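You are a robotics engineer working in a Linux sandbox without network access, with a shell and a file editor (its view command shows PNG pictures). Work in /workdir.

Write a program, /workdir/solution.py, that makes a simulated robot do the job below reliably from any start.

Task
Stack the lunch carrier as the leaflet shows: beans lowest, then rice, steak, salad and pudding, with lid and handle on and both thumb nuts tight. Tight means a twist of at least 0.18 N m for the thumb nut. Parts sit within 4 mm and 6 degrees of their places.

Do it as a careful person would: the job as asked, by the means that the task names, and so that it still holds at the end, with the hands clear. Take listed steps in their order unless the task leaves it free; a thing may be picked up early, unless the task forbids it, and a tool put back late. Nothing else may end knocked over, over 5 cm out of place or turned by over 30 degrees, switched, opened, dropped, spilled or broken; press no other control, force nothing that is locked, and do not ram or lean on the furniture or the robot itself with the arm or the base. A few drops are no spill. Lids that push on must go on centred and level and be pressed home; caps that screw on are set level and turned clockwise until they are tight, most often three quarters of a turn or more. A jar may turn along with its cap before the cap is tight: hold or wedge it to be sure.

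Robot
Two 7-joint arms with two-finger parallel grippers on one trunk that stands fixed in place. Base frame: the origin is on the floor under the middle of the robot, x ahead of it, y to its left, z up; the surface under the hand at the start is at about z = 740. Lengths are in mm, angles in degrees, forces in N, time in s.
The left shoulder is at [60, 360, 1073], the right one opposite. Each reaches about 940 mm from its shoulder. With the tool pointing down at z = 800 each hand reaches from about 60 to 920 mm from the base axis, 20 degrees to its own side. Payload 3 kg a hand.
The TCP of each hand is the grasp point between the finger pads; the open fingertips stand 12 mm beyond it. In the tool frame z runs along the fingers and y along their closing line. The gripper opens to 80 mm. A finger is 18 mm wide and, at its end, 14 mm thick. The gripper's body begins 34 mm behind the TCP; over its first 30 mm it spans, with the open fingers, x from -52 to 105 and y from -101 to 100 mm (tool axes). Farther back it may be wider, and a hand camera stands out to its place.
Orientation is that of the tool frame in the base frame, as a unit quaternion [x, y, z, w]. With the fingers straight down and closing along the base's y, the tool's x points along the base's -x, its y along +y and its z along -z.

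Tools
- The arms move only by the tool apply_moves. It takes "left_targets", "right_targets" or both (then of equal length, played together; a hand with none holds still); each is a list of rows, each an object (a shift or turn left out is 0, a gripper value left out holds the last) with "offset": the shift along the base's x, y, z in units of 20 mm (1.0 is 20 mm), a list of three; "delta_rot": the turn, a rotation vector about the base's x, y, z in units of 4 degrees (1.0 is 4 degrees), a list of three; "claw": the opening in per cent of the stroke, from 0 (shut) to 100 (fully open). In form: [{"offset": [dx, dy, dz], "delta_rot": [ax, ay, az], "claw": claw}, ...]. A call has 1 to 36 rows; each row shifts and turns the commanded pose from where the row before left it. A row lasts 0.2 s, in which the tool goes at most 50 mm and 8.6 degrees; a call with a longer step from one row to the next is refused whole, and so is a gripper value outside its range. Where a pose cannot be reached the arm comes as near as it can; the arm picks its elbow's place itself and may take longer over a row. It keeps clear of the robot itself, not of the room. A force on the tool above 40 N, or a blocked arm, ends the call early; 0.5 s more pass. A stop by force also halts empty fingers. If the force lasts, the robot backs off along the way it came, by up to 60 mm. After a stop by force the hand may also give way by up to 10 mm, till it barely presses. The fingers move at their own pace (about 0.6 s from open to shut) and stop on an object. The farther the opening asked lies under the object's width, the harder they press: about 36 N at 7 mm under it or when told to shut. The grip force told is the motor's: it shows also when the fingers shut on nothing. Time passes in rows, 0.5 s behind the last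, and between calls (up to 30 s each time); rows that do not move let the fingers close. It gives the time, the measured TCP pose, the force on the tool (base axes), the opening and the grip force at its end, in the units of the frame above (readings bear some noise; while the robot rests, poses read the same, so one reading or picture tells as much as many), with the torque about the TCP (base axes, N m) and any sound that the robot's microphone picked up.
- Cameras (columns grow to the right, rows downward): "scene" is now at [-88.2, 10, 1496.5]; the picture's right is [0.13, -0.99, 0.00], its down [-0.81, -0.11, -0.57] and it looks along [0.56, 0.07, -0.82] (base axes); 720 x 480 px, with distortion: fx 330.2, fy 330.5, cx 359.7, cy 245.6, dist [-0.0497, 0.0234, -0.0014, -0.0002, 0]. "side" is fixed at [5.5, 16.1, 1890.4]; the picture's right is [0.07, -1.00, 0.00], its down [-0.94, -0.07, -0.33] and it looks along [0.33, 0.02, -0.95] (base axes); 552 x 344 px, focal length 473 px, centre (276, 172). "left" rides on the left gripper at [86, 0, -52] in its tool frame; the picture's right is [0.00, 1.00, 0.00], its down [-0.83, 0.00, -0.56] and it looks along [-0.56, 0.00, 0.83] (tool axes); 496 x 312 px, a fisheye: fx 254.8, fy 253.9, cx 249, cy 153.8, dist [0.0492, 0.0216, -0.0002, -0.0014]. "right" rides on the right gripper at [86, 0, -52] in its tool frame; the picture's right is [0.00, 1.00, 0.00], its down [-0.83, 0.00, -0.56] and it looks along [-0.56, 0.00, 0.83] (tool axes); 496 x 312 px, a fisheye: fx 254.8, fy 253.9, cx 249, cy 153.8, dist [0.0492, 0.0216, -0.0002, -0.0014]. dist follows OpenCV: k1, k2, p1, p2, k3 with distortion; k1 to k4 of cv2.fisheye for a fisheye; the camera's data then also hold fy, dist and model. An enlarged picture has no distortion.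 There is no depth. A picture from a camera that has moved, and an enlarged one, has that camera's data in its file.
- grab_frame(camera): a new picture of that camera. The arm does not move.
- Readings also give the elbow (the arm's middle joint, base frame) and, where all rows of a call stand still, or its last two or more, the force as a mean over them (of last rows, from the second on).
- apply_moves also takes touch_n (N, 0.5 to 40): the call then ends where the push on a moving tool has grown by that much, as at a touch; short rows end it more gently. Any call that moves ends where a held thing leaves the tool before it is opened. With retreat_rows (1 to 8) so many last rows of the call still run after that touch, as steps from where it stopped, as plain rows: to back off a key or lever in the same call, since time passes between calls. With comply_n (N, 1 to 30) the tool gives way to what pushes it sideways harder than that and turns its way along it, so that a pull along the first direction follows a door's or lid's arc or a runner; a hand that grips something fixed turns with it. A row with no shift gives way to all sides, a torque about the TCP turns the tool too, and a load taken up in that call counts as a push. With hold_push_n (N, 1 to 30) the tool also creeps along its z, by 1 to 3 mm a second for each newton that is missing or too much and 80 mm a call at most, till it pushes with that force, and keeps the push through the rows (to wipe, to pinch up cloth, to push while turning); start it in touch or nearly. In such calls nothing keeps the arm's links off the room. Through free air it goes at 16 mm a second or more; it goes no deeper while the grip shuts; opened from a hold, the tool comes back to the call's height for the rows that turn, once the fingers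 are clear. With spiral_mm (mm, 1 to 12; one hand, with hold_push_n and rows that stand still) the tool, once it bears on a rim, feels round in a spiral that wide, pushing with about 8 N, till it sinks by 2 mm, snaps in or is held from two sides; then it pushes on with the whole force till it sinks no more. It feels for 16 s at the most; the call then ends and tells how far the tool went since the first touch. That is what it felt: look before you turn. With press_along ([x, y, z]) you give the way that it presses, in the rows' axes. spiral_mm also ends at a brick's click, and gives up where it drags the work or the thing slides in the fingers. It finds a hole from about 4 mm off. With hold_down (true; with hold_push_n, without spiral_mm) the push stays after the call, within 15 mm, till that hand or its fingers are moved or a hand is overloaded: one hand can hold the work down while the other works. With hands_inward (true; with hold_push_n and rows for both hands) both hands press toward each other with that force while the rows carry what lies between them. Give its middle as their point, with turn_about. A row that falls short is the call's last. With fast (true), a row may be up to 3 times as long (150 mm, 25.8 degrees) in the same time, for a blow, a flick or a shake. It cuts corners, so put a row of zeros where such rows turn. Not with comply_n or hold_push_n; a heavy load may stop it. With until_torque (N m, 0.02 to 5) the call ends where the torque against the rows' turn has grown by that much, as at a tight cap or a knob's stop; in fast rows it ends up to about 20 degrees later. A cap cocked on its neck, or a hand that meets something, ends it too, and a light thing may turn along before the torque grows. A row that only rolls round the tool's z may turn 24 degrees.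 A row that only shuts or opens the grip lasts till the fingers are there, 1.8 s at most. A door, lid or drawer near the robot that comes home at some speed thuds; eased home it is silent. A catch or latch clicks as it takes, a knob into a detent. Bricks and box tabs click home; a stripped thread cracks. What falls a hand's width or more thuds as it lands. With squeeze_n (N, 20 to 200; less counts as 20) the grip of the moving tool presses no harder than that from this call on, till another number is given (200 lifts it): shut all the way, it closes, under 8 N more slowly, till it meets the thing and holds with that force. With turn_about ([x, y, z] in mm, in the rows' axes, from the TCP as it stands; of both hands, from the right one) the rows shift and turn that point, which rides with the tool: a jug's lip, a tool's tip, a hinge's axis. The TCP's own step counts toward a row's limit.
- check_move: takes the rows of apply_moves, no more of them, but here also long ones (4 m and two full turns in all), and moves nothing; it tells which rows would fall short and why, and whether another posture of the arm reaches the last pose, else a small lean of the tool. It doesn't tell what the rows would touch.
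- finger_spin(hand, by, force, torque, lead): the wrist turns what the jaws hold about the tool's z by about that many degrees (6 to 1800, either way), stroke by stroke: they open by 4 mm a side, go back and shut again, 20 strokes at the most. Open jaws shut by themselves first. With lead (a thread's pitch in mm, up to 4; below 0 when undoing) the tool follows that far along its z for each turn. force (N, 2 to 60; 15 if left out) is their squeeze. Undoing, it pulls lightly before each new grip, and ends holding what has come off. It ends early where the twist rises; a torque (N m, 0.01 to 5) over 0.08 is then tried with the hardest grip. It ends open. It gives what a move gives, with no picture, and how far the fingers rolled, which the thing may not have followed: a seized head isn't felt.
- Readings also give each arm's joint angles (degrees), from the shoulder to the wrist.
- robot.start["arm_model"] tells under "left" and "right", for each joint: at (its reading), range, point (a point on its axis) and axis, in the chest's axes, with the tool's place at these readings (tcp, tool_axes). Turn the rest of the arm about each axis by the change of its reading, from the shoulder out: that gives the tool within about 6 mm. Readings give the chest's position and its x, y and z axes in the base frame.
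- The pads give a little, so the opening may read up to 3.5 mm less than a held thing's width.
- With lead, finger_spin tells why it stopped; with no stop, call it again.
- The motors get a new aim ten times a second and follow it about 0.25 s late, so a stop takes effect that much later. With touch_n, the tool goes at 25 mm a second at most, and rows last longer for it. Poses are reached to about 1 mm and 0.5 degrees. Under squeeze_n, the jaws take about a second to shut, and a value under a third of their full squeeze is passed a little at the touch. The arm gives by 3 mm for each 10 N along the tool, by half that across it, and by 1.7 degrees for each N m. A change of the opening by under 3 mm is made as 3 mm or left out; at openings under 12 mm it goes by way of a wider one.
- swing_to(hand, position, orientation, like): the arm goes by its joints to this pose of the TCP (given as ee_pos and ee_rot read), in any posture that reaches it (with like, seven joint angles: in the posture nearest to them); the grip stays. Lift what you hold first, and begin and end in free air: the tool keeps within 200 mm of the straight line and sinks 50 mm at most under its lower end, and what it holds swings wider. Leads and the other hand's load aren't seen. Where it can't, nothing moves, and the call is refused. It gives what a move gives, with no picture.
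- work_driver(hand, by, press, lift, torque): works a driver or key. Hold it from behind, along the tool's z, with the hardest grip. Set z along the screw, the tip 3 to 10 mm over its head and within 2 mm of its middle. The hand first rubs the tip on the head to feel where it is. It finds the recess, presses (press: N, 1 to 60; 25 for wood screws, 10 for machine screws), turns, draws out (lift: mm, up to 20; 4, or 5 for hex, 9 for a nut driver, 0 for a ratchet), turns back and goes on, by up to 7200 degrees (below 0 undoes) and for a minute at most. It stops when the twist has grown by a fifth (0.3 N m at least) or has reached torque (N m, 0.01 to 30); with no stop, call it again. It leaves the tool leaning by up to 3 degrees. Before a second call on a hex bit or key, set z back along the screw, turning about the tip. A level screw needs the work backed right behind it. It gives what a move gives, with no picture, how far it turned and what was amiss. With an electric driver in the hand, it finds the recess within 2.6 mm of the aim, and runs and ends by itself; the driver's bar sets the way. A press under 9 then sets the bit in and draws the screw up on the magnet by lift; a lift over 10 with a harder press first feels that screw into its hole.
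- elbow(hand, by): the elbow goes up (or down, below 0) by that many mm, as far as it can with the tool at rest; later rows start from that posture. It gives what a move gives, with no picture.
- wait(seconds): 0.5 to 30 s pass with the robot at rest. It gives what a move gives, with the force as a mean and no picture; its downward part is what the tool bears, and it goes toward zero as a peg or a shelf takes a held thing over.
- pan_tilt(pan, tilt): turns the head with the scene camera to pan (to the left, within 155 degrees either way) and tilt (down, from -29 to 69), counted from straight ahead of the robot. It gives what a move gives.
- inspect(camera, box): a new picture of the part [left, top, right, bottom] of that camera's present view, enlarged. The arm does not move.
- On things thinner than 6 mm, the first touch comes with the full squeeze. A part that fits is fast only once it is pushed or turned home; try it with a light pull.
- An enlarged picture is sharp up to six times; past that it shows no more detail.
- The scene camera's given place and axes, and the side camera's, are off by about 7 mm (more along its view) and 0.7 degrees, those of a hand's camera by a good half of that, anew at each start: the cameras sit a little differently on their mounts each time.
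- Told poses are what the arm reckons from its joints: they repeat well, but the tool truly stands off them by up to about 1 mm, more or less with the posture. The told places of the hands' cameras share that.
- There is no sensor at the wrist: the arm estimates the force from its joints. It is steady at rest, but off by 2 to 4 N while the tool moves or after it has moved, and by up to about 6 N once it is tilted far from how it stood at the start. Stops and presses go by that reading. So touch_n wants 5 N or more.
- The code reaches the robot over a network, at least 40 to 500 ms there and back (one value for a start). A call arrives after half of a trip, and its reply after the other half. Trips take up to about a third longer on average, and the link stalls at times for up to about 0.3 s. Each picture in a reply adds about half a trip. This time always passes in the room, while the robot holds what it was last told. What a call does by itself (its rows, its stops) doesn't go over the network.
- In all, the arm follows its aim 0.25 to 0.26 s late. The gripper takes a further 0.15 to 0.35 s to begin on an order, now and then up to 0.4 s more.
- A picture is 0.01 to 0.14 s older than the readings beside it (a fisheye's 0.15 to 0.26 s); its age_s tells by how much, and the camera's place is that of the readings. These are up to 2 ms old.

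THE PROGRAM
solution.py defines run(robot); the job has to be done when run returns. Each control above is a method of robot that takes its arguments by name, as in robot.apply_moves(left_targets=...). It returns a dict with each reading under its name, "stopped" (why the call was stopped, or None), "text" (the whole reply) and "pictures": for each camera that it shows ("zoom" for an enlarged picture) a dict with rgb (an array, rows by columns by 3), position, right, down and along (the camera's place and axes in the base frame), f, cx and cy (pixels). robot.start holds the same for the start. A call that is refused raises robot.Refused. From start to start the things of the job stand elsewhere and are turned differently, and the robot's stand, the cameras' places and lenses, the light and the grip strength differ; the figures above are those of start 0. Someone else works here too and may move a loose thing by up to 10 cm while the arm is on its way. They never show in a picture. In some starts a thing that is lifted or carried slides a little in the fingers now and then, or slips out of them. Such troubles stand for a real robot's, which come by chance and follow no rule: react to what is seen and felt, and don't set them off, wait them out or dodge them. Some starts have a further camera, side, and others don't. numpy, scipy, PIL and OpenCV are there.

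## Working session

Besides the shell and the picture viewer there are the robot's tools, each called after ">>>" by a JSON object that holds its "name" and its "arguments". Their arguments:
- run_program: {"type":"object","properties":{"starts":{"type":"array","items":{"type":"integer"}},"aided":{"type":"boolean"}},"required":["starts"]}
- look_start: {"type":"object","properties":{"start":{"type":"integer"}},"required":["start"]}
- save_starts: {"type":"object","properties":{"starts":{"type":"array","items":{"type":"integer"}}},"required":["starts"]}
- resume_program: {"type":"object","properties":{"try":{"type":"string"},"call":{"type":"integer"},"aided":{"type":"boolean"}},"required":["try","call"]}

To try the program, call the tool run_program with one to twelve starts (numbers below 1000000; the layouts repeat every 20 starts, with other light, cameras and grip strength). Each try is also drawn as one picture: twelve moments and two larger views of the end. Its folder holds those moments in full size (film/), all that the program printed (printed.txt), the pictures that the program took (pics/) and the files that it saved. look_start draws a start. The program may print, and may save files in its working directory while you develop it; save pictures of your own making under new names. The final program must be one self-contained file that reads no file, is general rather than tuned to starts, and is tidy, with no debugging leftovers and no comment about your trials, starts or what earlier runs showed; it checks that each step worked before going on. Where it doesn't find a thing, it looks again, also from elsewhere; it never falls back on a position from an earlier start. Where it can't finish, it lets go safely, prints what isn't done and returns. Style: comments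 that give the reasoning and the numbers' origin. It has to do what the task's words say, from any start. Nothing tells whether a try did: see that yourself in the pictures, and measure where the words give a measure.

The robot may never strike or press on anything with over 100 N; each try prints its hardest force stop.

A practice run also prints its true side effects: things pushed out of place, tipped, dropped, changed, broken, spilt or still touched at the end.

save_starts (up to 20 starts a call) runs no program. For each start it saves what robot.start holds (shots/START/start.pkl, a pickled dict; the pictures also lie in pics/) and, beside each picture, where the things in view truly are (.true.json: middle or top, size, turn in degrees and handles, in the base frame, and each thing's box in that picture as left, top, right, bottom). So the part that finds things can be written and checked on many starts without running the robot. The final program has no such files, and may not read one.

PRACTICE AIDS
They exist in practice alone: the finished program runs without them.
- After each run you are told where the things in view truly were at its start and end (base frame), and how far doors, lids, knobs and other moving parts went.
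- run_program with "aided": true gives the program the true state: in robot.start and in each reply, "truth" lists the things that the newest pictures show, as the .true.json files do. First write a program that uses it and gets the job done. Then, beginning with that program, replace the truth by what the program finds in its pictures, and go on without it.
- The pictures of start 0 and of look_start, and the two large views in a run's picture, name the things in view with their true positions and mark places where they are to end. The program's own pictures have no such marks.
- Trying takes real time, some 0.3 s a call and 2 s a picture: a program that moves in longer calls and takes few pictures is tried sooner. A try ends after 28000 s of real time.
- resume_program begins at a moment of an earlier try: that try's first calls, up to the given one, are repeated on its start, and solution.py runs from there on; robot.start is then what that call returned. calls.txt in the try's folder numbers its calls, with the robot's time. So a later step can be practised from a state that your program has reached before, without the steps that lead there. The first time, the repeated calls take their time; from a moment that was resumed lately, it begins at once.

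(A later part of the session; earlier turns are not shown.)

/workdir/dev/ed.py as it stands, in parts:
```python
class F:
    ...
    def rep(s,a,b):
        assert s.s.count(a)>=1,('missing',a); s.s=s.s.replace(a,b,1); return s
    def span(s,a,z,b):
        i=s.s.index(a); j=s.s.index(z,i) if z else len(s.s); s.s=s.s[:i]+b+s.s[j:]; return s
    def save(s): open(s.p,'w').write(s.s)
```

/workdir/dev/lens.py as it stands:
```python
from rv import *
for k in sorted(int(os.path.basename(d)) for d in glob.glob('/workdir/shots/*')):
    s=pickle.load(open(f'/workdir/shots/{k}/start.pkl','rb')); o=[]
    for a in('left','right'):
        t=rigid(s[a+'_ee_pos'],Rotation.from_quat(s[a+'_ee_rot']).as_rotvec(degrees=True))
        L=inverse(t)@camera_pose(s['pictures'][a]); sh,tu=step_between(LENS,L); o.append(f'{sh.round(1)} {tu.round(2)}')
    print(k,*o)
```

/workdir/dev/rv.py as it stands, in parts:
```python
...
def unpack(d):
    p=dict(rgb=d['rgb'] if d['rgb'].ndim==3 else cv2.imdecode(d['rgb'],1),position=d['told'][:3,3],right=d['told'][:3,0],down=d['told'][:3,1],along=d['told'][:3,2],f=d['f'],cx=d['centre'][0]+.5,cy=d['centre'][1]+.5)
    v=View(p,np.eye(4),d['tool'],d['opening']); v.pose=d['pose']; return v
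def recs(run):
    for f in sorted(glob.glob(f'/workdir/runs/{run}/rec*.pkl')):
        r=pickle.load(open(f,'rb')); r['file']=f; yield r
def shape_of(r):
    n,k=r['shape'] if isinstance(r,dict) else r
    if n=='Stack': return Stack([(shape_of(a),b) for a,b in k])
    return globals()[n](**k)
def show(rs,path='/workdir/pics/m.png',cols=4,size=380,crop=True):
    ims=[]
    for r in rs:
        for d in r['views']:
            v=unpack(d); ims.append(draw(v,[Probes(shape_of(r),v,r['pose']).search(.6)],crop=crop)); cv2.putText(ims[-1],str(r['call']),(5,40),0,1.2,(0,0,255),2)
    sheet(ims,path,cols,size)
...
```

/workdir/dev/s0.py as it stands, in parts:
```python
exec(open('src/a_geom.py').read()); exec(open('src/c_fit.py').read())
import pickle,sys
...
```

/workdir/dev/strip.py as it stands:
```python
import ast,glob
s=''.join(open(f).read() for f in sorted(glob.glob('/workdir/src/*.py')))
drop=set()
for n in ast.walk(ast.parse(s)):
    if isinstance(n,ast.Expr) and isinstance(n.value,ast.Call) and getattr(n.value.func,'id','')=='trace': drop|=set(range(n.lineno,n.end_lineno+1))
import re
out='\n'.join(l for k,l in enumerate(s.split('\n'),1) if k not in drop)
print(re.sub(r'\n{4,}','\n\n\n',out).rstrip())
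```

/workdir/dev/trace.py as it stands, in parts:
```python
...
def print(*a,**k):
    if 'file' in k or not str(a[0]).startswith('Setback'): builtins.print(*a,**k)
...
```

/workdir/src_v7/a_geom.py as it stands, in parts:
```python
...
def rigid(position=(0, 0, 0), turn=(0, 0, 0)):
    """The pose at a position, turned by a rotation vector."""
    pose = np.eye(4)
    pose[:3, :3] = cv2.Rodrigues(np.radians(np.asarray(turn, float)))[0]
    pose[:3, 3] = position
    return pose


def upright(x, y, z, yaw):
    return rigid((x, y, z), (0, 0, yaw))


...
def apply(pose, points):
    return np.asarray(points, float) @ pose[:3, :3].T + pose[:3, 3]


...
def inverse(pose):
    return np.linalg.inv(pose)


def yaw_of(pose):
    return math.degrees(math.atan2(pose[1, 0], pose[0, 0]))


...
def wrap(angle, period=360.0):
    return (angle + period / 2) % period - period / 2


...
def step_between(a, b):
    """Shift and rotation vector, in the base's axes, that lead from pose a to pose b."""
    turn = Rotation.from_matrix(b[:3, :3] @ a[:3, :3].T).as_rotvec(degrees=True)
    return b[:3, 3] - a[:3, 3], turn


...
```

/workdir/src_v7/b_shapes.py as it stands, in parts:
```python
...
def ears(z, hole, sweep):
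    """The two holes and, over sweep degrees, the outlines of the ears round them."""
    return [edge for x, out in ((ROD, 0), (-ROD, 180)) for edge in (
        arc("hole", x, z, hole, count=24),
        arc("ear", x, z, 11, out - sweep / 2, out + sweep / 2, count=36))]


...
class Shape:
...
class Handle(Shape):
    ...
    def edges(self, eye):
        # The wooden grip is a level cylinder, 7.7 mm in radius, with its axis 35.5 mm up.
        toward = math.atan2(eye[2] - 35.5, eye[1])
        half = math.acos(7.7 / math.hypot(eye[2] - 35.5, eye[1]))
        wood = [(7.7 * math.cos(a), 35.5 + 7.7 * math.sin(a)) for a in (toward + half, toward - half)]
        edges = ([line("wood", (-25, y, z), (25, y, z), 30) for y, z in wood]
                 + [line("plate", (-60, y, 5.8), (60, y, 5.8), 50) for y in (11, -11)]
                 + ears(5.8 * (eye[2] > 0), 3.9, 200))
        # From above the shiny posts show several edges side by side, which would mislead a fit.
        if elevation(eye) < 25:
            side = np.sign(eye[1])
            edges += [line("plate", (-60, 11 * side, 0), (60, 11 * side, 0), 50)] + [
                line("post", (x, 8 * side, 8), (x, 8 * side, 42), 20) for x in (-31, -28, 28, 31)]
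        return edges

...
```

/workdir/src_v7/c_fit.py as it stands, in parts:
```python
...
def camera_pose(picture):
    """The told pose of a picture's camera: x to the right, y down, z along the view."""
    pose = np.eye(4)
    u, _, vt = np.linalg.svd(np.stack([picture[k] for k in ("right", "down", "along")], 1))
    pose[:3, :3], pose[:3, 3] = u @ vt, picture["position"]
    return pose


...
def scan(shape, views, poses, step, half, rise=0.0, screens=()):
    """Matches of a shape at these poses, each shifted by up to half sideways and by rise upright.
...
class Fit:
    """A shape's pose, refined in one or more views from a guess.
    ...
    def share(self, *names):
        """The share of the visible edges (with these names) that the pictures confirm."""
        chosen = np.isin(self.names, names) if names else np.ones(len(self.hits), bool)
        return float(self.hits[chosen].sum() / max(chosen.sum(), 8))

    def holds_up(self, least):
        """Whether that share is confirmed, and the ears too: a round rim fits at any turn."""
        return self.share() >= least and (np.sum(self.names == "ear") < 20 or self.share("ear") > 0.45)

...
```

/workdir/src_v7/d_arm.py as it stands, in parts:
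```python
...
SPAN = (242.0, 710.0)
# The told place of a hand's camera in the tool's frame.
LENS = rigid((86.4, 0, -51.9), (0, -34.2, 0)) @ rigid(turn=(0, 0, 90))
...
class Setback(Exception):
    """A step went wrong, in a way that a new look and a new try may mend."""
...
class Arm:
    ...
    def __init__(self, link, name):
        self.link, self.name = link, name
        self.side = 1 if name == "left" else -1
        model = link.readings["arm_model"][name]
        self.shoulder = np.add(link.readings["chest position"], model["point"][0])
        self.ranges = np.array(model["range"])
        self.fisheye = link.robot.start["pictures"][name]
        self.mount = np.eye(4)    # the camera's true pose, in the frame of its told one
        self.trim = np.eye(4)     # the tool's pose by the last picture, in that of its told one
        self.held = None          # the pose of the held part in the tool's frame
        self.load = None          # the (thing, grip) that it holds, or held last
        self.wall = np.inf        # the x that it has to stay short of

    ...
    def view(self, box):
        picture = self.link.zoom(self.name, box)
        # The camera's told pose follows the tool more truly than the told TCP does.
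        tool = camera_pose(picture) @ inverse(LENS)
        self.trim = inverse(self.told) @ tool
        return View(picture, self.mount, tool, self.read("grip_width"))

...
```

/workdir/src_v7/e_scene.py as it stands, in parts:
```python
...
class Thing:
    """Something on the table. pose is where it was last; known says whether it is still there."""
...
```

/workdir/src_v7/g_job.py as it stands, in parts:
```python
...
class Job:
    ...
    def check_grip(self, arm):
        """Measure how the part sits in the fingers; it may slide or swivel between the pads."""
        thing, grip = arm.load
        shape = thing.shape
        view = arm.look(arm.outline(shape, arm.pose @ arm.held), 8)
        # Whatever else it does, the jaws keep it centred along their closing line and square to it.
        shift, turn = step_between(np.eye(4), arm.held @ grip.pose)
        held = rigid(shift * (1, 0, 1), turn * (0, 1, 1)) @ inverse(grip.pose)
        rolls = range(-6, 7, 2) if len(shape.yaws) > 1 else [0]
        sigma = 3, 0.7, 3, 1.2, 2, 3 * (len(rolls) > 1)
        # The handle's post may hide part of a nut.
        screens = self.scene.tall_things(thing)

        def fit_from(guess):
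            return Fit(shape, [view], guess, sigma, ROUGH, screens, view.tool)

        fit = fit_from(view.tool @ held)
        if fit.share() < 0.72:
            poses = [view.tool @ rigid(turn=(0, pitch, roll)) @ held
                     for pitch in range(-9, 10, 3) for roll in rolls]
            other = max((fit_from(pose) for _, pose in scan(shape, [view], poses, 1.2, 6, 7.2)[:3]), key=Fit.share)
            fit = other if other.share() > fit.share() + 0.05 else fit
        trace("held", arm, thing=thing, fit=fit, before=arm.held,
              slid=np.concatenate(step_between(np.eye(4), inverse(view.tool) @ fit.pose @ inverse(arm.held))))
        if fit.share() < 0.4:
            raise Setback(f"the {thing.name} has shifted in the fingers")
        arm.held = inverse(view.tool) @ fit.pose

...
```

>>> {"name": "save_starts", "arguments": {"starts": [33,34,35,36,37,38,39,40,41,42,43,44,45,46,47,48,49,52,54,55]}}

```text
shots/33: start.pkl, pics/000_scene.true.json, pics/000_right.true.json, pics/000_left.true.json, pics/000_side.true.json
shots/34: start.pkl, pics/000_scene.true.json, pics/000_right.true.json, pics/000_left.true.json, pics/000_side.true.json
shots/35: start.pkl, pics/000_scene.true.json, pics/000_right.true.json, pics/000_left.true.json, pics/000_side.true.json
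shots/36: start.pkl, pics/000_scene.true.json, pics/000_right.true.json, pics/000_left.true.json, pics/000_side.true.json
shots/37: start.pkl, pics/000_scene.true.json, pics/000_right.true.json, pics/000_left.true.json, pics/000_side.true.json
shots/38: start.pkl, pics/000_scene.true.json, pics/000_right.true.json, pics/000_left.true.json, pics/000_side.true.json
shots/39: start.pkl, pics/000_scene.true.json, pics/000_right.true.json, pics/000_left.true.json, pics/000_side.true.json
shots/40: start.pkl, pics/000_scene.true.json, pics/000_right.true.json, pics/000_left.true.json, pics/000_side.true.json
shots/41: start.pkl, pics/000_scene.true.json, pics/000_right.true.json, pics/000_left.true.json, pics/000_side.true.json
shots/42: start.pkl, pics/000_scene.true.json, pics/000_right.true.json, pics/000_left.true.json, pics/000_side.true.json
shots/43: start.pkl, pics/000_scene.true.json, pics/000_right.true.json, pics/000_left.true.json, pics/000_side.true.json
shots/44: start.pkl, pics/000_scene.true.json, pics/000_right.true.json, pics/000_left.true.json, pics/000_side.true.json
shots/45: start.pkl, pics/000_scene.true.json, pics/000_right.true.json, pics/000_left.true.json, pics/000_side.true.json
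shots/46: start.pkl, pics/000_scene.true.json, pics/000_right.true.json, pics/000_left.true.json, pics/000_side.true.json
shots/47: start.pkl, pics/000_scene.true.json, pics/000_right.true.json, pics/000_left.true.json, pics/000_side.true.json
shots/48: start.pkl, pics/000_scene.true.json, pics/000_right.true.json, pics/000_left.true.json, pics/000_side.true.json
shots/49: start.pkl, pics/000_scene.true.json, pics/000_right.true.json, pics/000_left.true.json, pics/000_side.true.json
shots/52: start.pkl, pics/000_scene.true.json, pics/000_right.true.json, pics/000_left.true.json, pics/000_side.true.json
shots/54: start.pkl, pics/000_scene.true.json, pics/000_right.true.json, pics/000_left.true.json, pics/000_side.true.json
shots/55: start.pkl, pics/000_scene.true.json, pics/000_right.true.json, pics/000_left.true.json, pics/000_side.true.json
```

```bash
cd /workdir && export OMP_NUM_THREADS=1; grep -n "LENS" src/*.py; grep -h " held " runs/028_start*/trace.txt | grep -v nut | awk '{for(i=1;i<=NF;i++){if($i=="share")s=$(i+1); if($i=="ear")e=$(i+1)}; print e,s,$5}' | sort -n | head -12 | tr '\n' ';'; grep -h " held " runs/028_start*/trace.txt | grep -v nut | awk '{for(i=1;i<=NF;i++){if($i=="share")s=$(i+1); if($i=="ear")e=$(i+1)}; print s,e,$5}' | sort -n | head -12 | tr '\n' ';'
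```

```text
src/d_arm.py:14:LENS = rigid((86.4, 0, -51.9), (0, -34.2, 0)) @ rigid(turn=(0, 0, 90))
src/d_arm.py:269:        tool = camera_pose(picture) @ inverse(LENS)
src/d_arm.py:275:        seen = apply(inverse(self.pose @ LENS @ self.mount), points)
src/d_arm.py:293:        eye = apply(inverse(pose) @ self.pose, LENS[:3, 3])
src/e_scene.py:207:        back = 0.42 * (self.table + HIGH - LENS[2, 3] - place[2]) - LENS[0, 3]
src/e_scene.py:210:        eyes, (x, y, z) = (poses @ LENS)[:, :3, 3], (placed(inverse(poses), [place])[:, 0] - LENS[:3, 3]).T
src/e_scene.py:248:            view.pose = LENS
src/e_scene.py:250:        mount, sights = inverse(seen.pose @ LENS) @ LENS, []
src/e_scene.py:264:            return frame_seen(x) + [inverse(LENS @ rigid(x[:3], x[3:6]))] * len(sights)
0.00 0.89 frame;0.32 0.53 steak;0.42 0.62 steak;0.46 0.59 steak;0.52 0.64 pudding;0.53 0.79 handle;0.59 0.74 handle;0.61 0.77 handle;0.61 0.77 stopped;0.66 0.85 lid;0.67 0.69 salad;0.68 0.65 pudding;0.53 0.32 steak;0.59 0.46 steak;0.59 0.82 bean;0.59 0.87 bean;0.60 0.90 salad;0.61 0.69 salad;0.61 0.88 bean;0.61 0.89 bean;0.62 0.42 steak;0.62 0.77 steak;0.62 0.89 bean;0.62 0.89 bean;
```

```bash
cd /workdir && export OMP_NUM_THREADS=1; python3 dev/lens.py | awk '$1>=33' | sed 's/\[[^]]*\] \[[^]]*\] /&| /' | cut -c1-120; grep -H " held .*steak.* ear 0.[34]" runs/028_start*/trace.txt | cut -c1-220;  grep -h " located \| seated " runs/028_start*/trace.txt | grep -v "nut\|frame" | awk '{for(i=1;i<=NF;i++){if($i=="share")s=$(i+1); if($i=="ear")e=$(i+1)}; print e,s,$3,$5}' | sort -n | head -12 | tr '\n' ';'
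```

```text
33 [ 0.1 -0.6 -0.2] [ 0.02  0.05 -0.03] | [-1.  -0.3 -0. ] [ 0.    0.   -0.11]
34 [-0.  -0.5 -0.1] [-0.03  0.03 -0.05] | [-0.5  0.4 -0.2] [-0.07  0.09 -0.04]
35 [ 0.4  0.4 -0.1] [ 0.03  0.06 -0.05] | [ 0.6 -0.7  0.2] [-0.06  0.17 -0.06]
36 [ 0.5 -0.2 -0.2] [-0.04  0.05 -0.08] | [-0.7 -0.9 -0.1] [-0.07  0.08 -0.06]
37 [-0.2  0.1 -0.2] [-0.04  0.08  0.01] | [0.5 0.3 0.2] [-0.03  0.03 -0.01]
38 [ 0.2  0.4 -0.4] [-0.05 -0.03  0.06] | [ 0.6 -0.4  0.2] [ 0.   -0.08  0.02]
39 [ 0.4 -0.1  0.1] [ 0.04 -0.02  0.03] | [-0.3 -0.6  0. ] [ 0.02 -0.02  0.03]
40 [ 0.4 -0.3  0.3] [ 0.   -0.02 -0.02] | [ 0.1 -1.  -0.1] [-0.01 -0.02  0.06]
41 [ 0.6 -0.2 -0.3] [ 0.07 -0.01 -0.01] | [-0.7 -0.7  0.1] [ 0.07  0.05 -0.01]
42 [-0.5  0.4 -0. ] [ 0.    0.09 -0.  ] | [ 0.6  1.  -0.1] [-0.01  0.1   0.02]
43 [ 0.3  0.1 -0.4] [-0.03  0.04 -0.09] | [-0.2 -1.1  0. ] [ 0.01 -0.04 -0.03]
44 [0.7 0.4 0.5] [-0.08 -0.05 -0.07] | [ 0.8 -0.6  0.1] [-0.12  0.03 -0.15]
45 [-0.8 -0.1 -0.3] [0.04 0.03 0.02] | [-0.1  1.   0.1] [ 0.    0.12 -0.05]
46 [-0.  -0.5 -0.2] [-0.09  0.07 -0.06] | [-1.1  0.4 -0.1] [-0.02  0.06 -0.  ]
47 [ 0.2 -0.4  0.2] [ 0.04  0.04 -0.03] | [-0.7 -0.4  0. ] [ 0.01 -0.02 -0.05]
48 [0.1 0.  0. ] [0.08 0.   0.14] | [-0.6 -0.6  0.2] [0.04 0.05 0.11]
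49 [-0.7  0.  -0.1] [ 0.03 -0.04  0.02] | [-0.1  0.6  0. ] [ 0.05 -0.03  0.03]
50 [0.6 0.1 0. ] [ 0.03 -0.02  0.02] | [-0.5 -0.8  1.1] [ 0.01 -0.06  0.03]
51 [ 0.1  0.2 -0.1] [-0.07 -0.   -0.01] | [ 0.2 -0.9 -0.1] [-0.06  0.07 -0.01]
52 [ 0.1  0.2 -0.4] [ 0.04  0.15 -0.02] | [ 0.4 -0.7 -0.2] [ 0.07  0.09 -0.04]
53 [-0.2  0.4 -0.1] [-0.05 -0.06  0.  ] | [-1.7 -0.1  3.8] [-0.07  0.03 -0.02]
54 [-0.1 -0.3 -0.3] [-0.11 -0.04 -0.06] | [-0.8  0.2 -0.2] [-0.03 -0.05 -0.1 ]
55 [-0.3 -0.3 -0.3] [0.11 0.01 0.07] | [-0.2  0.7  0.1] [0.08 0.01 0.09]
runs/028_start44/trace.txt:156 t255/624 held r steak pan share 0.59 hole 0.23 ear 0.46 err [-1.2, -0.8, -0.8] -5.3 tilt 0.8/0 slid [1.29, 0.25, 1.27, -0.15, -0.03, 1.73]
runs/028_start44/trace.txt:159 t258/634 held r steak pan share 0.62 hole 0.31 ear 0.42 err [-1.7, -0.8, -0.9] -4.5 tilt 0.7/0 slid [-0.27, 0.01, 0.05, 0.17, -0.01, -0.28]
runs/028_start44/trace.txt:162 t265/657 held r steak pan share 0.53 hole 0.31 ear 0.32 err [-1.4, -0.9, -0.4] -5.7 tilt 0.6/0 slid [1.27, 0.02, -0.12, -0.34, -0.47, 1.23]
0.33 0.14 located bean;0.69 0.80 seated pudding;0.69 0.87 seated rice;0.72 0.67 seated steak;0.72 0.90 seated pudding;0.74 0.79 seated lid;0.74 0.88 seated lid;0.75 0.84 seated lid;0.76 0.85 seated lid;0.78 0.88 seated steak;0.81 0.88 seated pudding;0.81 0.90 seated rice;
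```

```bash
cd /workdir && export OMP_NUM_THREADS=1; grep -n "" runs/028_start44/trace.txt | sed -n '38,60p' | cut -c1-200; python3 - <<'E'
import sys; sys.path.insert(0,'/workdir/dev')
from rv import *
rs=[r for r in recs('028_start44') if r['what']=='held' and r['name']=='steak pan'][:4]+[r for r in recs('029_start53r') if r['what']=='held' and r['name']=='steak pan'][:2]
show(rs,cols=3,size=520,crop=False)
E
```

```text
38:115 t194/484 entered l off [[0.49, 0.05, -8.29], [0.58, 0.04, -8.95]] shift [0.0, 0.0]
39:117 t201/501 held l rice pan share 0.77 hole 0.96 ear 0.84 err [-0.4, 1.7, -1.1] 0.2 tilt 0.0/0 slid [-0.01, 0.03, 0.01, 0.09, -0.12, -0.02]
40:117 t201/501 lowered l F [1.3, -1.6, -2.3] T 0.04 w 4.1 g 40.0 z 827.5 yaw 86 off 0.13
41:120 t204/509 seated l rice pan share 0.99 hole 0.96 ear 0.94 err [-0.1, 1.6, -1.5] 0.1 tilt 0.1/0 shift [0.44, 0.09, 0.19]
42:120 t204/509 checkpoint  
43:120 t204/509 plan r steak pan strain 0.27 lean 0 
44:127 t218/530 stack r frame share 0.90 hole 0.81 ear 0.88 err [-1.7, -1.5, -0.8] -0.2 tilt 0.2/0 
45:131 t221/539 rod r frame share 0.70 hole 0.70 ear 0.00  off [0.55, 1.88, 0.03]
46:132 t221/541 rod r frame share 0.62 hole 0.71 ear 0.00  off [0.64, 0.55, -0.08]
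47:132 t221/541 rods r err [-0.8, -0.5, -2.3] -0.1 tilt 0.0/0 
48:137 t229/553 located r steak pan share 0.85 hole 0.96 ear 0.99 err [-1.2, -1.2, -1.0] -0.6 tilt 0.1/0 
49:139 t230/557 located r steak pan share 0.81 hole 1.00 ear 1.00 err [-1.0, -1.0, -0.7] -0.6 tilt 0.0/0 
50:143 t236/570 held r steak pan share 0.63 hole 0.83 ear 0.79 err [-1.2, -1.5, -1.6] 0.1 tilt 1.0/1 slid [-0.69, -0.53, -1.77, 0.58, 0.52, -0.39]
51:148 t246/594 frame r frame share 0.74 hole 0.69 ear 0.82 err [-1.1, -1.2, -1.9] -0.7 tilt 0.1/0 n 334.0
52:150 t248/600 held r steak pan share 0.72 hole 0.94 ear 0.84 err [-0.6, -1.2, -1.1] -0.6 tilt 0.8/1 slid [-4.13, -0.05, 3.56, -0.17, -0.74, -4.36]
53:150 t248/600 aligned r miss 5.57
54:152 t250/607 held r steak pan share 0.68 hole 0.94 ear 0.80 err [-1.1, -0.7, -0.1] 0.1 tilt 0.4/0 slid [-0.08, 0.05, 0.02, -0.01, 0.05, -0.12]
55:152 t250/607 aligned r miss 0.54
56:154 t253/615 held r steak pan share 0.69 hole 0.81 ear 0.80 err [-0.8, -1.0, -0.4] -0.0 tilt 0.2/0 slid [-0.03, 0.01, 0.11, -0.04, -0.02, 0.05]
57:154 t253/615 entered r off [[-0.02, 0.57, -9.13], [0.07, 0.56, -9.17]] shift [0.0, 0.0]
58:156 t255/624 held r steak pan share 0.59 hole 0.23 ear 0.46 err [-1.2, -0.8, -0.8] -5.3 tilt 0.8/0 slid [1.29, 0.25, 1.27, -0.15, -0.03, 1.73]
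59:156 t255/624 lowered r F [-2.1, 2.9, -1.7] T 0.02 w 3.2 g 40.0 z 968.9 yaw -102 off 105.0
60:159 t258/634 held r steak pan share 0.62 hole 0.31 ear 0.42 err [-1.7, -0.8, -0.9] -4.5 tilt 0.7/0 slid [-0.27, 0.01, 0.05, 0.17, -0.01, -0.28]
```

View /workdir/pics/m.png

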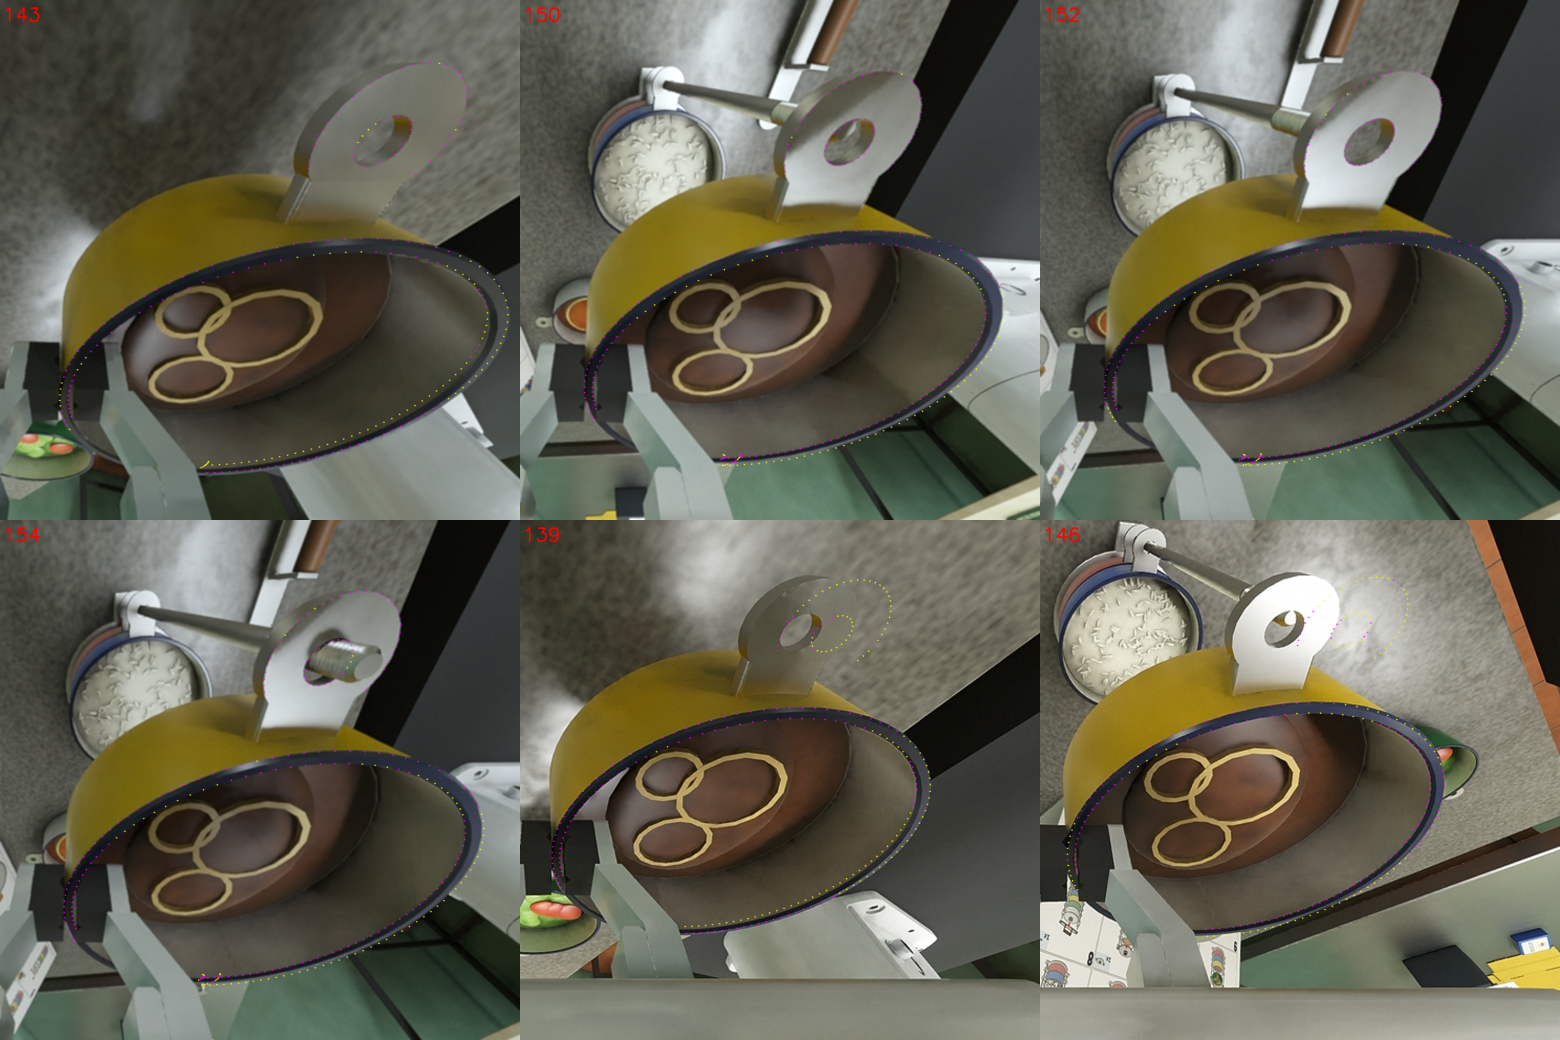

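```bash
cd /workdir && export OMP_NUM_THREADS=1; cat > /tmp/e.py <<'E'
import sys; sys.path.insert(0,'dev')
from ed import F
f=F('src/b_shapes.py')
f.rep('''half = math.acos(7.7 / math.hypot(eye[2] - 35.5, eye[1]))''','''half = math.acos(7.7 / max(math.hypot(eye[2] - 35.5, eye[1]), 7.7))''')
f.save()
f=F('src/d_arm.py')
f.rep('''# The told place of a hand's camera in the tool's frame.''','''# The usual told place of a hand's camera in the tool's frame.''')
f.rep('''        self.mount = np.eye(4)    # the camera's true pose''','''        # The told place may lie some millimetres on along the view; the height over the TCP shows it.
        onward = (inverse(self.told) @ camera_pose(self.fisheye) - LENS)[2, 3] / LENS[2, 2]
        self.lens = LENS @ rigid((0, 0, onward))
        self.mount = np.eye(4)    # the camera's true pose''')
f.rep('''camera_pose(picture) @ inverse(LENS)''','''camera_pose(picture) @ inverse(self.lens)''')
f.rep('''self.pose @ LENS @ self.mount''','''self.pose @ self.lens @ self.mount''')
f.rep('''@ self.pose, LENS[:3, 3])''','''@ self.pose, self.lens[:3, 3])''')
f.save()
f=F('src/e_scene.py')
f.rep('''view.pose = LENS''','''view.pose = arm.lens''')
f.rep('''inverse(seen.pose @ LENS) @ LENS''','''inverse(seen.pose @ arm.lens) @ arm.lens''')
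f.rep('''inverse(LENS @ rigid(x[:3], x[3:6]))''','''inverse(arm.lens @ rigid(x[:3], x[3:6]))''')
f.save()
f=F('src/g_job.py')
f.span('''        fit = fit_from(view.tool @ held)
''','''        trace("held"''','''        def merit(fit):
            return fit.share() + fit.share("ear")

        fit = fit_from(view.tool @ held)
        if not fit.holds_up(0.72, 0.72):
            poses = [view.tool @ rigid(turn=(0, pitch, roll)) @ held
                     for pitch in range(-9, 10, 3) for roll in rolls]
            others = [fit_from(pose) for _, pose in scan(shape, [view], poses, 1.2, 6, 7.2)[:3]]
            # A pan may slide along its wall, which leaves the rim in place and turns only the ears.
            for other in [fit, max(others, key=Fit.share)] if shape.core == Shape.core else []:
                spun = [other.pose @ upright(0, 0, 0, angle) for angle in range(-20, 21)]
                others.append(fit_from(scan(shape, [view], spun, 0.7, 0.7, 0.7)[0][1]))
            other = max(others, key=merit)
            fit = other if merit(other) > merit(fit) + 0.07 else fit
''')
f.rep('''        if fit.share() < 0.4:
            raise Setback(f"the {thing.name} has shifted in the fingers")''','''        if not fit.holds_up(0.4):
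            raise Setback(f"the {thing.name} has shifted in the fingers")''')
f.save()
f=F('src/c_fit.py')
f.rep('''    def holds_up(self, least):
        """Whether that share is confirmed, and the ears too: a round rim fits at any turn."""
        return self.share() >= least and (np.sum(self.names == "ear") < 20 or self.share("ear") > 0.45)''','''    def holds_up(self, least, ears=0.45):
        """Whether these shares of all edges and of the ears are confirmed; a round rim fits at any turn."""
        return self.share() >= least and (np.sum(self.names == "ear") < 20 or self.share("ear") > ears)''')
f.save()
E
python3 /tmp/e.py; cat > dev/e4.py <<'E'
"""check_grip offline on recorded views, against the truth"""
from rv import *
import rv,time
cv2.setNumThreads(1)
OUT={}
def trace(what,arm,**k): OUT.update(k)
rv.trace=trace
class A: pass
ims=[]
for run in sys.argv[1:]:
  stack=None
  for r in recs(run):
    if r['what']=='frame': stack=(shape_of(r),r['guess'])
    if r['what']!='held' or r['name']=='frame': continue
    sh=shape_of(r); v=unpack(r['views'][0]); a=A(); a.held=r['before']; a.pose=v.tool; a.look=lambda *k:v; a.outline=lambda *k:0
    h=inverse(v.tool)@r['guess']
    g=min(list(sh.grips)+list(sh.holds),key=lambda g:np.abs(step_between(np.eye(4),r['before']@g.pose)[0]).sum()+np.abs(step_between(np.eye(4),r['before']@g.pose)[1]).sum()*.5)
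    t=Thing(r['name'],sh); a.load=(t,g)
    j=Job.__new__(Job); j.scene=A(); j.scene.tall_things=lambda x:[stack] if stack else []
    t0=time.time(); bad=''
    try: j.check_grip(a)
    except Setback: bad='SETBACK'
    f=OUT['fit']
    def er(p):
        if not r['truth']: return np.zeros(4)
        key={'lid':'carrier lid','handle':'carrying handle'}.get(r['name'],'thumb nut' if 'nut' in r['name'] else r['name'])
        T=min([t for t in r['truth'] if t['name']==key],key=lambda t:np.linalg.norm(np.array(t['centre'])-p[:3,3]))
        return np.append(apply(p,(0,0,T['size'][2]/2))-T['centre'],0 if 'nut' in key else wrap(yaw_of(p)-T['yaw'],180))
    d=np.abs(np.concatenate(step_between(f.pose,r['pose']))).max()
    if bad or d>0.6 or abs(er(f.pose)[3])>2 or (f.share('ear')<.6 and 'nut' not in r['name']):
        print(run[-3:],r['call'],r['name'][:6],bad,f"old {r['share']:.2f}",er(r['pose']).round(1),f"new {f.share():.2f} ear {f.share('ear'):.2f}",er(f.pose).round(1),f'd {d:.1f} {time.time()-t0:.1f}s',flush=True)
E
(timeout 400 python3 dev/e4.py 028_start44 028_start33 028_start34 028_start36 028_start37 028_start38 > /tmp/a.txt 2>&1 &); timeout 400 python3 dev/e4.py 029_start53r 028_start39 028_start40 028_start41 028_start42 028_start43 > /tmp/b.txt 2>&1; sleep 10; cat /tmp/a.txt /tmp/b.txt
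```

```text
t44 156 steak   old 0.59 [-1.2 -0.8 -0.8 -5.3] new 0.62 ear 0.81 [-1.  -1.4 -1.1 -0.2] d 5.0 0.9s
t44 159 steak   old 0.62 [-1.7 -0.8 -0.9 -4.5] new 0.63 ear 0.85 [-1.5 -1.4 -1.3  0.3] d 4.7 0.8s
t44 162 steak   old 0.53 [-1.4 -0.9 -0.4 -5.7] new 0.58 ear 0.74 [-1.2 -1.4 -0.9  0.1] d 5.9 0.8s
t44 461 first   old 0.78 [-0.1  1.  -1.8  0. ] new 1.00 ear 0.00 [ 0.   2.7 -0.8  0. ] d 1.8 0.0s
t33 178 salad   old 0.73 [ 0.4 -1.3 -0.1  0.1] new 0.71 ear 0.91 [ 0.2 -1.2  0.6  0. ] d 0.8 1.2s
t36 219 puddin  old 0.64 [ 0.1 -0.1 -0.   0.4] new 0.64 ear 0.52 [ 0.1 -0.1 -0.   0.4] d 0.0 1.7s
t36 326 first   old 0.84 [ 0.6 -0.3  0.   0. ] new 0.97 ear 0.00 [-1.3 -0.3  1.1  0. ] d 2.0 0.1s
t36 328 first   old 0.75 [-2.5 -0.4  1.   0. ] new 0.98 ear 0.00 [-1.5 -0.4  0.4  0. ] d 1.1 0.1s
t37 654 second  old 0.78 [-0.7  0.2 -0.6  0. ] new 0.96 ear 0.00 [-0.7 -0.5 -0.2  0. ] d 0.8 0.1s
53r 139 steak   old 0.52 [0. 0. 0. 0.] new 0.63 ear 0.62 [0. 0. 0. 0.] d 5.9 0.8s
53r 146 steak   old 0.56 [0. 0. 0. 0.] new 0.77 ear 0.85 [0. 0. 0. 0.] d 12.3 0.8s
53r 149 steak   old 0.60 [0. 0. 0. 0.] new 0.77 ear 0.83 [0. 0. 0. 0.] d 12.2 0.8s
53r 151 steak   old 0.64 [0. 0. 0. 0.] new 0.82 ear 0.90 [0. 0. 0. 0.] d 12.2 0.8s
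53r 196 steak   old 0.68 [0. 0. 0. 0.] new 0.73 ear 1.00 [0. 0. 0. 0.] d 1.3 0.8s
t40 365 first   old 0.87 [ 0.3  0.7 -1.1  0. ] new 0.90 ear 0.00 [-1.   0.9 -0.4  0. ] d 1.3 0.1s
t40 367 first   old 0.79 [ 0.2  0.4 -1.   0. ] new 0.96 ear 0.00 [-1.4  0.7 -0.1  0. ] d 1.6 0.1s
t41 174 salad   old 0.68 [-1.6 -0.2 -0.6 -0.4] new 0.69 ear 0.95 [-1.3  0.1 -1.1 -0.3] d 0.7 1.4s
t41 184 salad   old 0.68 [-1.5 -0.5 -0.8  0.2] new 0.71 ear 0.89 [-1.4 -0.3 -1.3  0. ] d 0.6 1.6s
t41 334 first   old 0.74 [ 0.3 -1.5 -0.8  0. ] new 0.90 ear 0.00 [ 0.3 -0.8 -1.2  0. ] d 0.8 0.1s
t42 581 second  old 0.68 [ 0.3 -4.2 -3.3  0. ] new 0.95 ear 0.00 [ 0.2  1.1 -0.3  0. ] d 5.5 0.0s
t42 593 second  old 0.63 [ 0.6 -4.9 -4.   0. ] new 0.94 ear 0.00 [ 0.5  1.6 -0.4  0. ] d 6.8 0.1s
t42 606 second  old 0.63 [ 0.2 -5.7 -3.3  0. ] new 0.93 ear 0.00 [0.1 1.  0.4 0. ] d 7.0 0.1s
t42 658 second  old 0.71 [ 0.  -2.7 -2.3  0. ] new 0.99 ear 0.00 [-0.1  1.6  0.1  0. ] d 4.6 0.0s
t42 660 second  old 0.70 [ 0.6 -7.3 -5.5  0. ] new 0.99 ear 0.00 [ 0.2  1.1 -0.7  0. ] d 8.7 0.1s
t43 493 second  old 0.77 [-0.1 -1.7 -0.8  0. ] new 0.94 ear 0.00 [-0.7 -0.1  0.1  0. ] d 1.6 0.1s
```

```bash
cd /workdir && ls && wc -l src/* && cat build.sh && cat dev/replay.py
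```

```text
build.sh
dev
mont.py
pics
runs
shots
sol_v7.py
solution.py
src
src_v1
src_v2
src_v3
src_v4
src_v5
src_v6
src_v7
start0
   108 src/a_geom.py
   321 src/b_shapes.py
   373 src/c_fit.py
   297 src/d_arm.py
   283 src/e_scene.py
   191 src/f_plan.py
   497 src/g_job.py
  2070 total
#!/bin/sh
# ./build.sh            final program (trace calls stripped)
# ./build.sh dev [STATE.pkl] [EXTRA.py]   with tracing, optionally resumed from a checkpoint
cd /workdir
if [ "$1" = dev ]; then
  cat src/*.py dev/trace.py > solution.py; shift
  for f in "$@"; do case $f in
    *.pkl) python3 -c "import base64,sys;print('import base64;STATE=pickle.loads(base64.b64decode(%r))'%base64.b64encode(open('$f','rb').read()))" >> solution.py;;
    *) cat $f >> solution.py;; esac; done
else
  python3 dev/strip.py > solution.py
fi
python3 -m pyflakes solution.py 2>/dev/null; python3 -c "import solution"
"""replay.py RUN [slip calls...]: run the sources on a try's saved pictures, with ideal readings"""
import sys,pickle,glob,os,json
run_=sys.argv[1]; SLIPS={int(a) for a in sys.argv[2:]}; R_=f'/workdir/runs/{run_}'
SRC=os.environ.get('SRC','src_v7')
for f in sorted(glob.glob(f'/workdir/{SRC}/*.py')): exec(compile(open(f).read(),f,'exec'))
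exec(open('/workdir/dev/trace.py').read())
cv2.setNumThreads(1)
os.makedirs(f'{R_}r',exist_ok=True); os.chdir(f'{R_}r')
NAMES=[l.split()[3] for l in open(f'{R_}/calls.txt')]
PICS=sorted(glob.glob(f'{R_}/pics/*_zoom.png'),key=lambda f:int(os.path.basename(f).split('_')[0]))
class End(BaseException): pass
class Fake:
    class Refused(Exception): pass
    def __init__(s):
        s.start=pickle.load(open(f"/workdir/shots/{run_.split('start')[1]}/start.pkl",'rb')); s.n=0; s.p=0
        s.pose={a:rigid(s.start[a+'_ee_pos'],Rotation.from_quat(s.start[a+'_ee_rot']).as_rotvec(degrees=True)) for a in('left','right')}
        s.w={'left':80.,'right':80.}; s.holding=None
    def __getattr__(s,name):
        def call(**k):
            if s.n>=len(NAMES) or NAMES[s.n]!=name:
                log('MISMATCH at call',s.n+1,name,'but',NAMES[s.n-3:s.n+4]); raise End
            s.n+=1; r=dict(stopped=None,text='',t=0)
            if name=='swing_to': s.pose[k['hand']]=rigid(k['position'],Rotation.from_quat(k['orientation']).as_rotvec(degrees=True)); a=k['hand']
            if name=='apply_moves':
                for a in [a for a in('left','right') if a+'_targets' in k]:
                    for row in k[a+'_targets']:
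                        P=s.pose[a]; s.pose[a]=rigid(P[:3,3]+20*np.array(row.get('offset',(0,0,0))),4*np.array(row.get('delta_rot',(0,0,0))))@shifted(P,-P[:3,3])
                        if 'claw' in row:
                            s.w[a]=row['claw']*.8
                            if row['claw']==0:
                                fr=sys._getframe()
                                while fr and 'grip' not in fr.f_locals: fr=fr.f_back
                                s.w[a]=fr.f_locals['grip'].width if fr else 25.5
            if s.n in SLIPS: r['stopped']='the held thing left the tool'; s.w[a]=0
            if name=='inspect':
                f=PICS[s.p]; s.p+=1; d=json.load(open(f[:-3]+'json')); d['rgb']=cv2.imread(f)[...,::-1].copy(); r['pictures']={'zoom':d}
                if k['camera']!='scene':
                    t=camera_pose(d)@inverse(LENS); P=s.pose[k['camera']]; e=t[:3,3]-P[:3,3]
                    if os.environ.get('OFF'): log('    pose off',s.n,k['camera'],P[:3,3].round(),round(yaw_of(P)),'base',e.round(1),'tool',(P[:3,:3].T@e).round(1),'rot',step_between(P,t)[1].round(2))
                    if np.linalg.norm(e)>float(os.environ.get('SNAP',0)): s.pose[k['camera']]=t
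            for a,P in s.pose.items():
                r.update({a+'_ee_pos':P[:3,3].tolist(),a+'_ee_rot':Rotation.from_matrix(P[:3,:3]).as_quat().tolist(),a+'_grip_width':s.w[a],a+'_force':[0,0,0],a+'_wrist_torque':[0,0,0],a+'_grip_force':0})
            return r
        return call
_t=trace
def trace(what,arm,**k):
    if what.startswith('setback'):
        k['slip']=False
        if 'domain' in what: log(traceback.format_exc())
    if 'fit' in k: k['at']=k['fit'].pose[:3,3]; k['yaw']=yaw_of(k['fit'].pose); k['tilt']=tilt_of(k['fit'].pose)
    if what=='rods': k['at']=k['pose'][:3,3]; k['yaw']=yaw_of(k['pose'])
    _t(what,arm,**k)
try: run(Fake())
except End: pass
```

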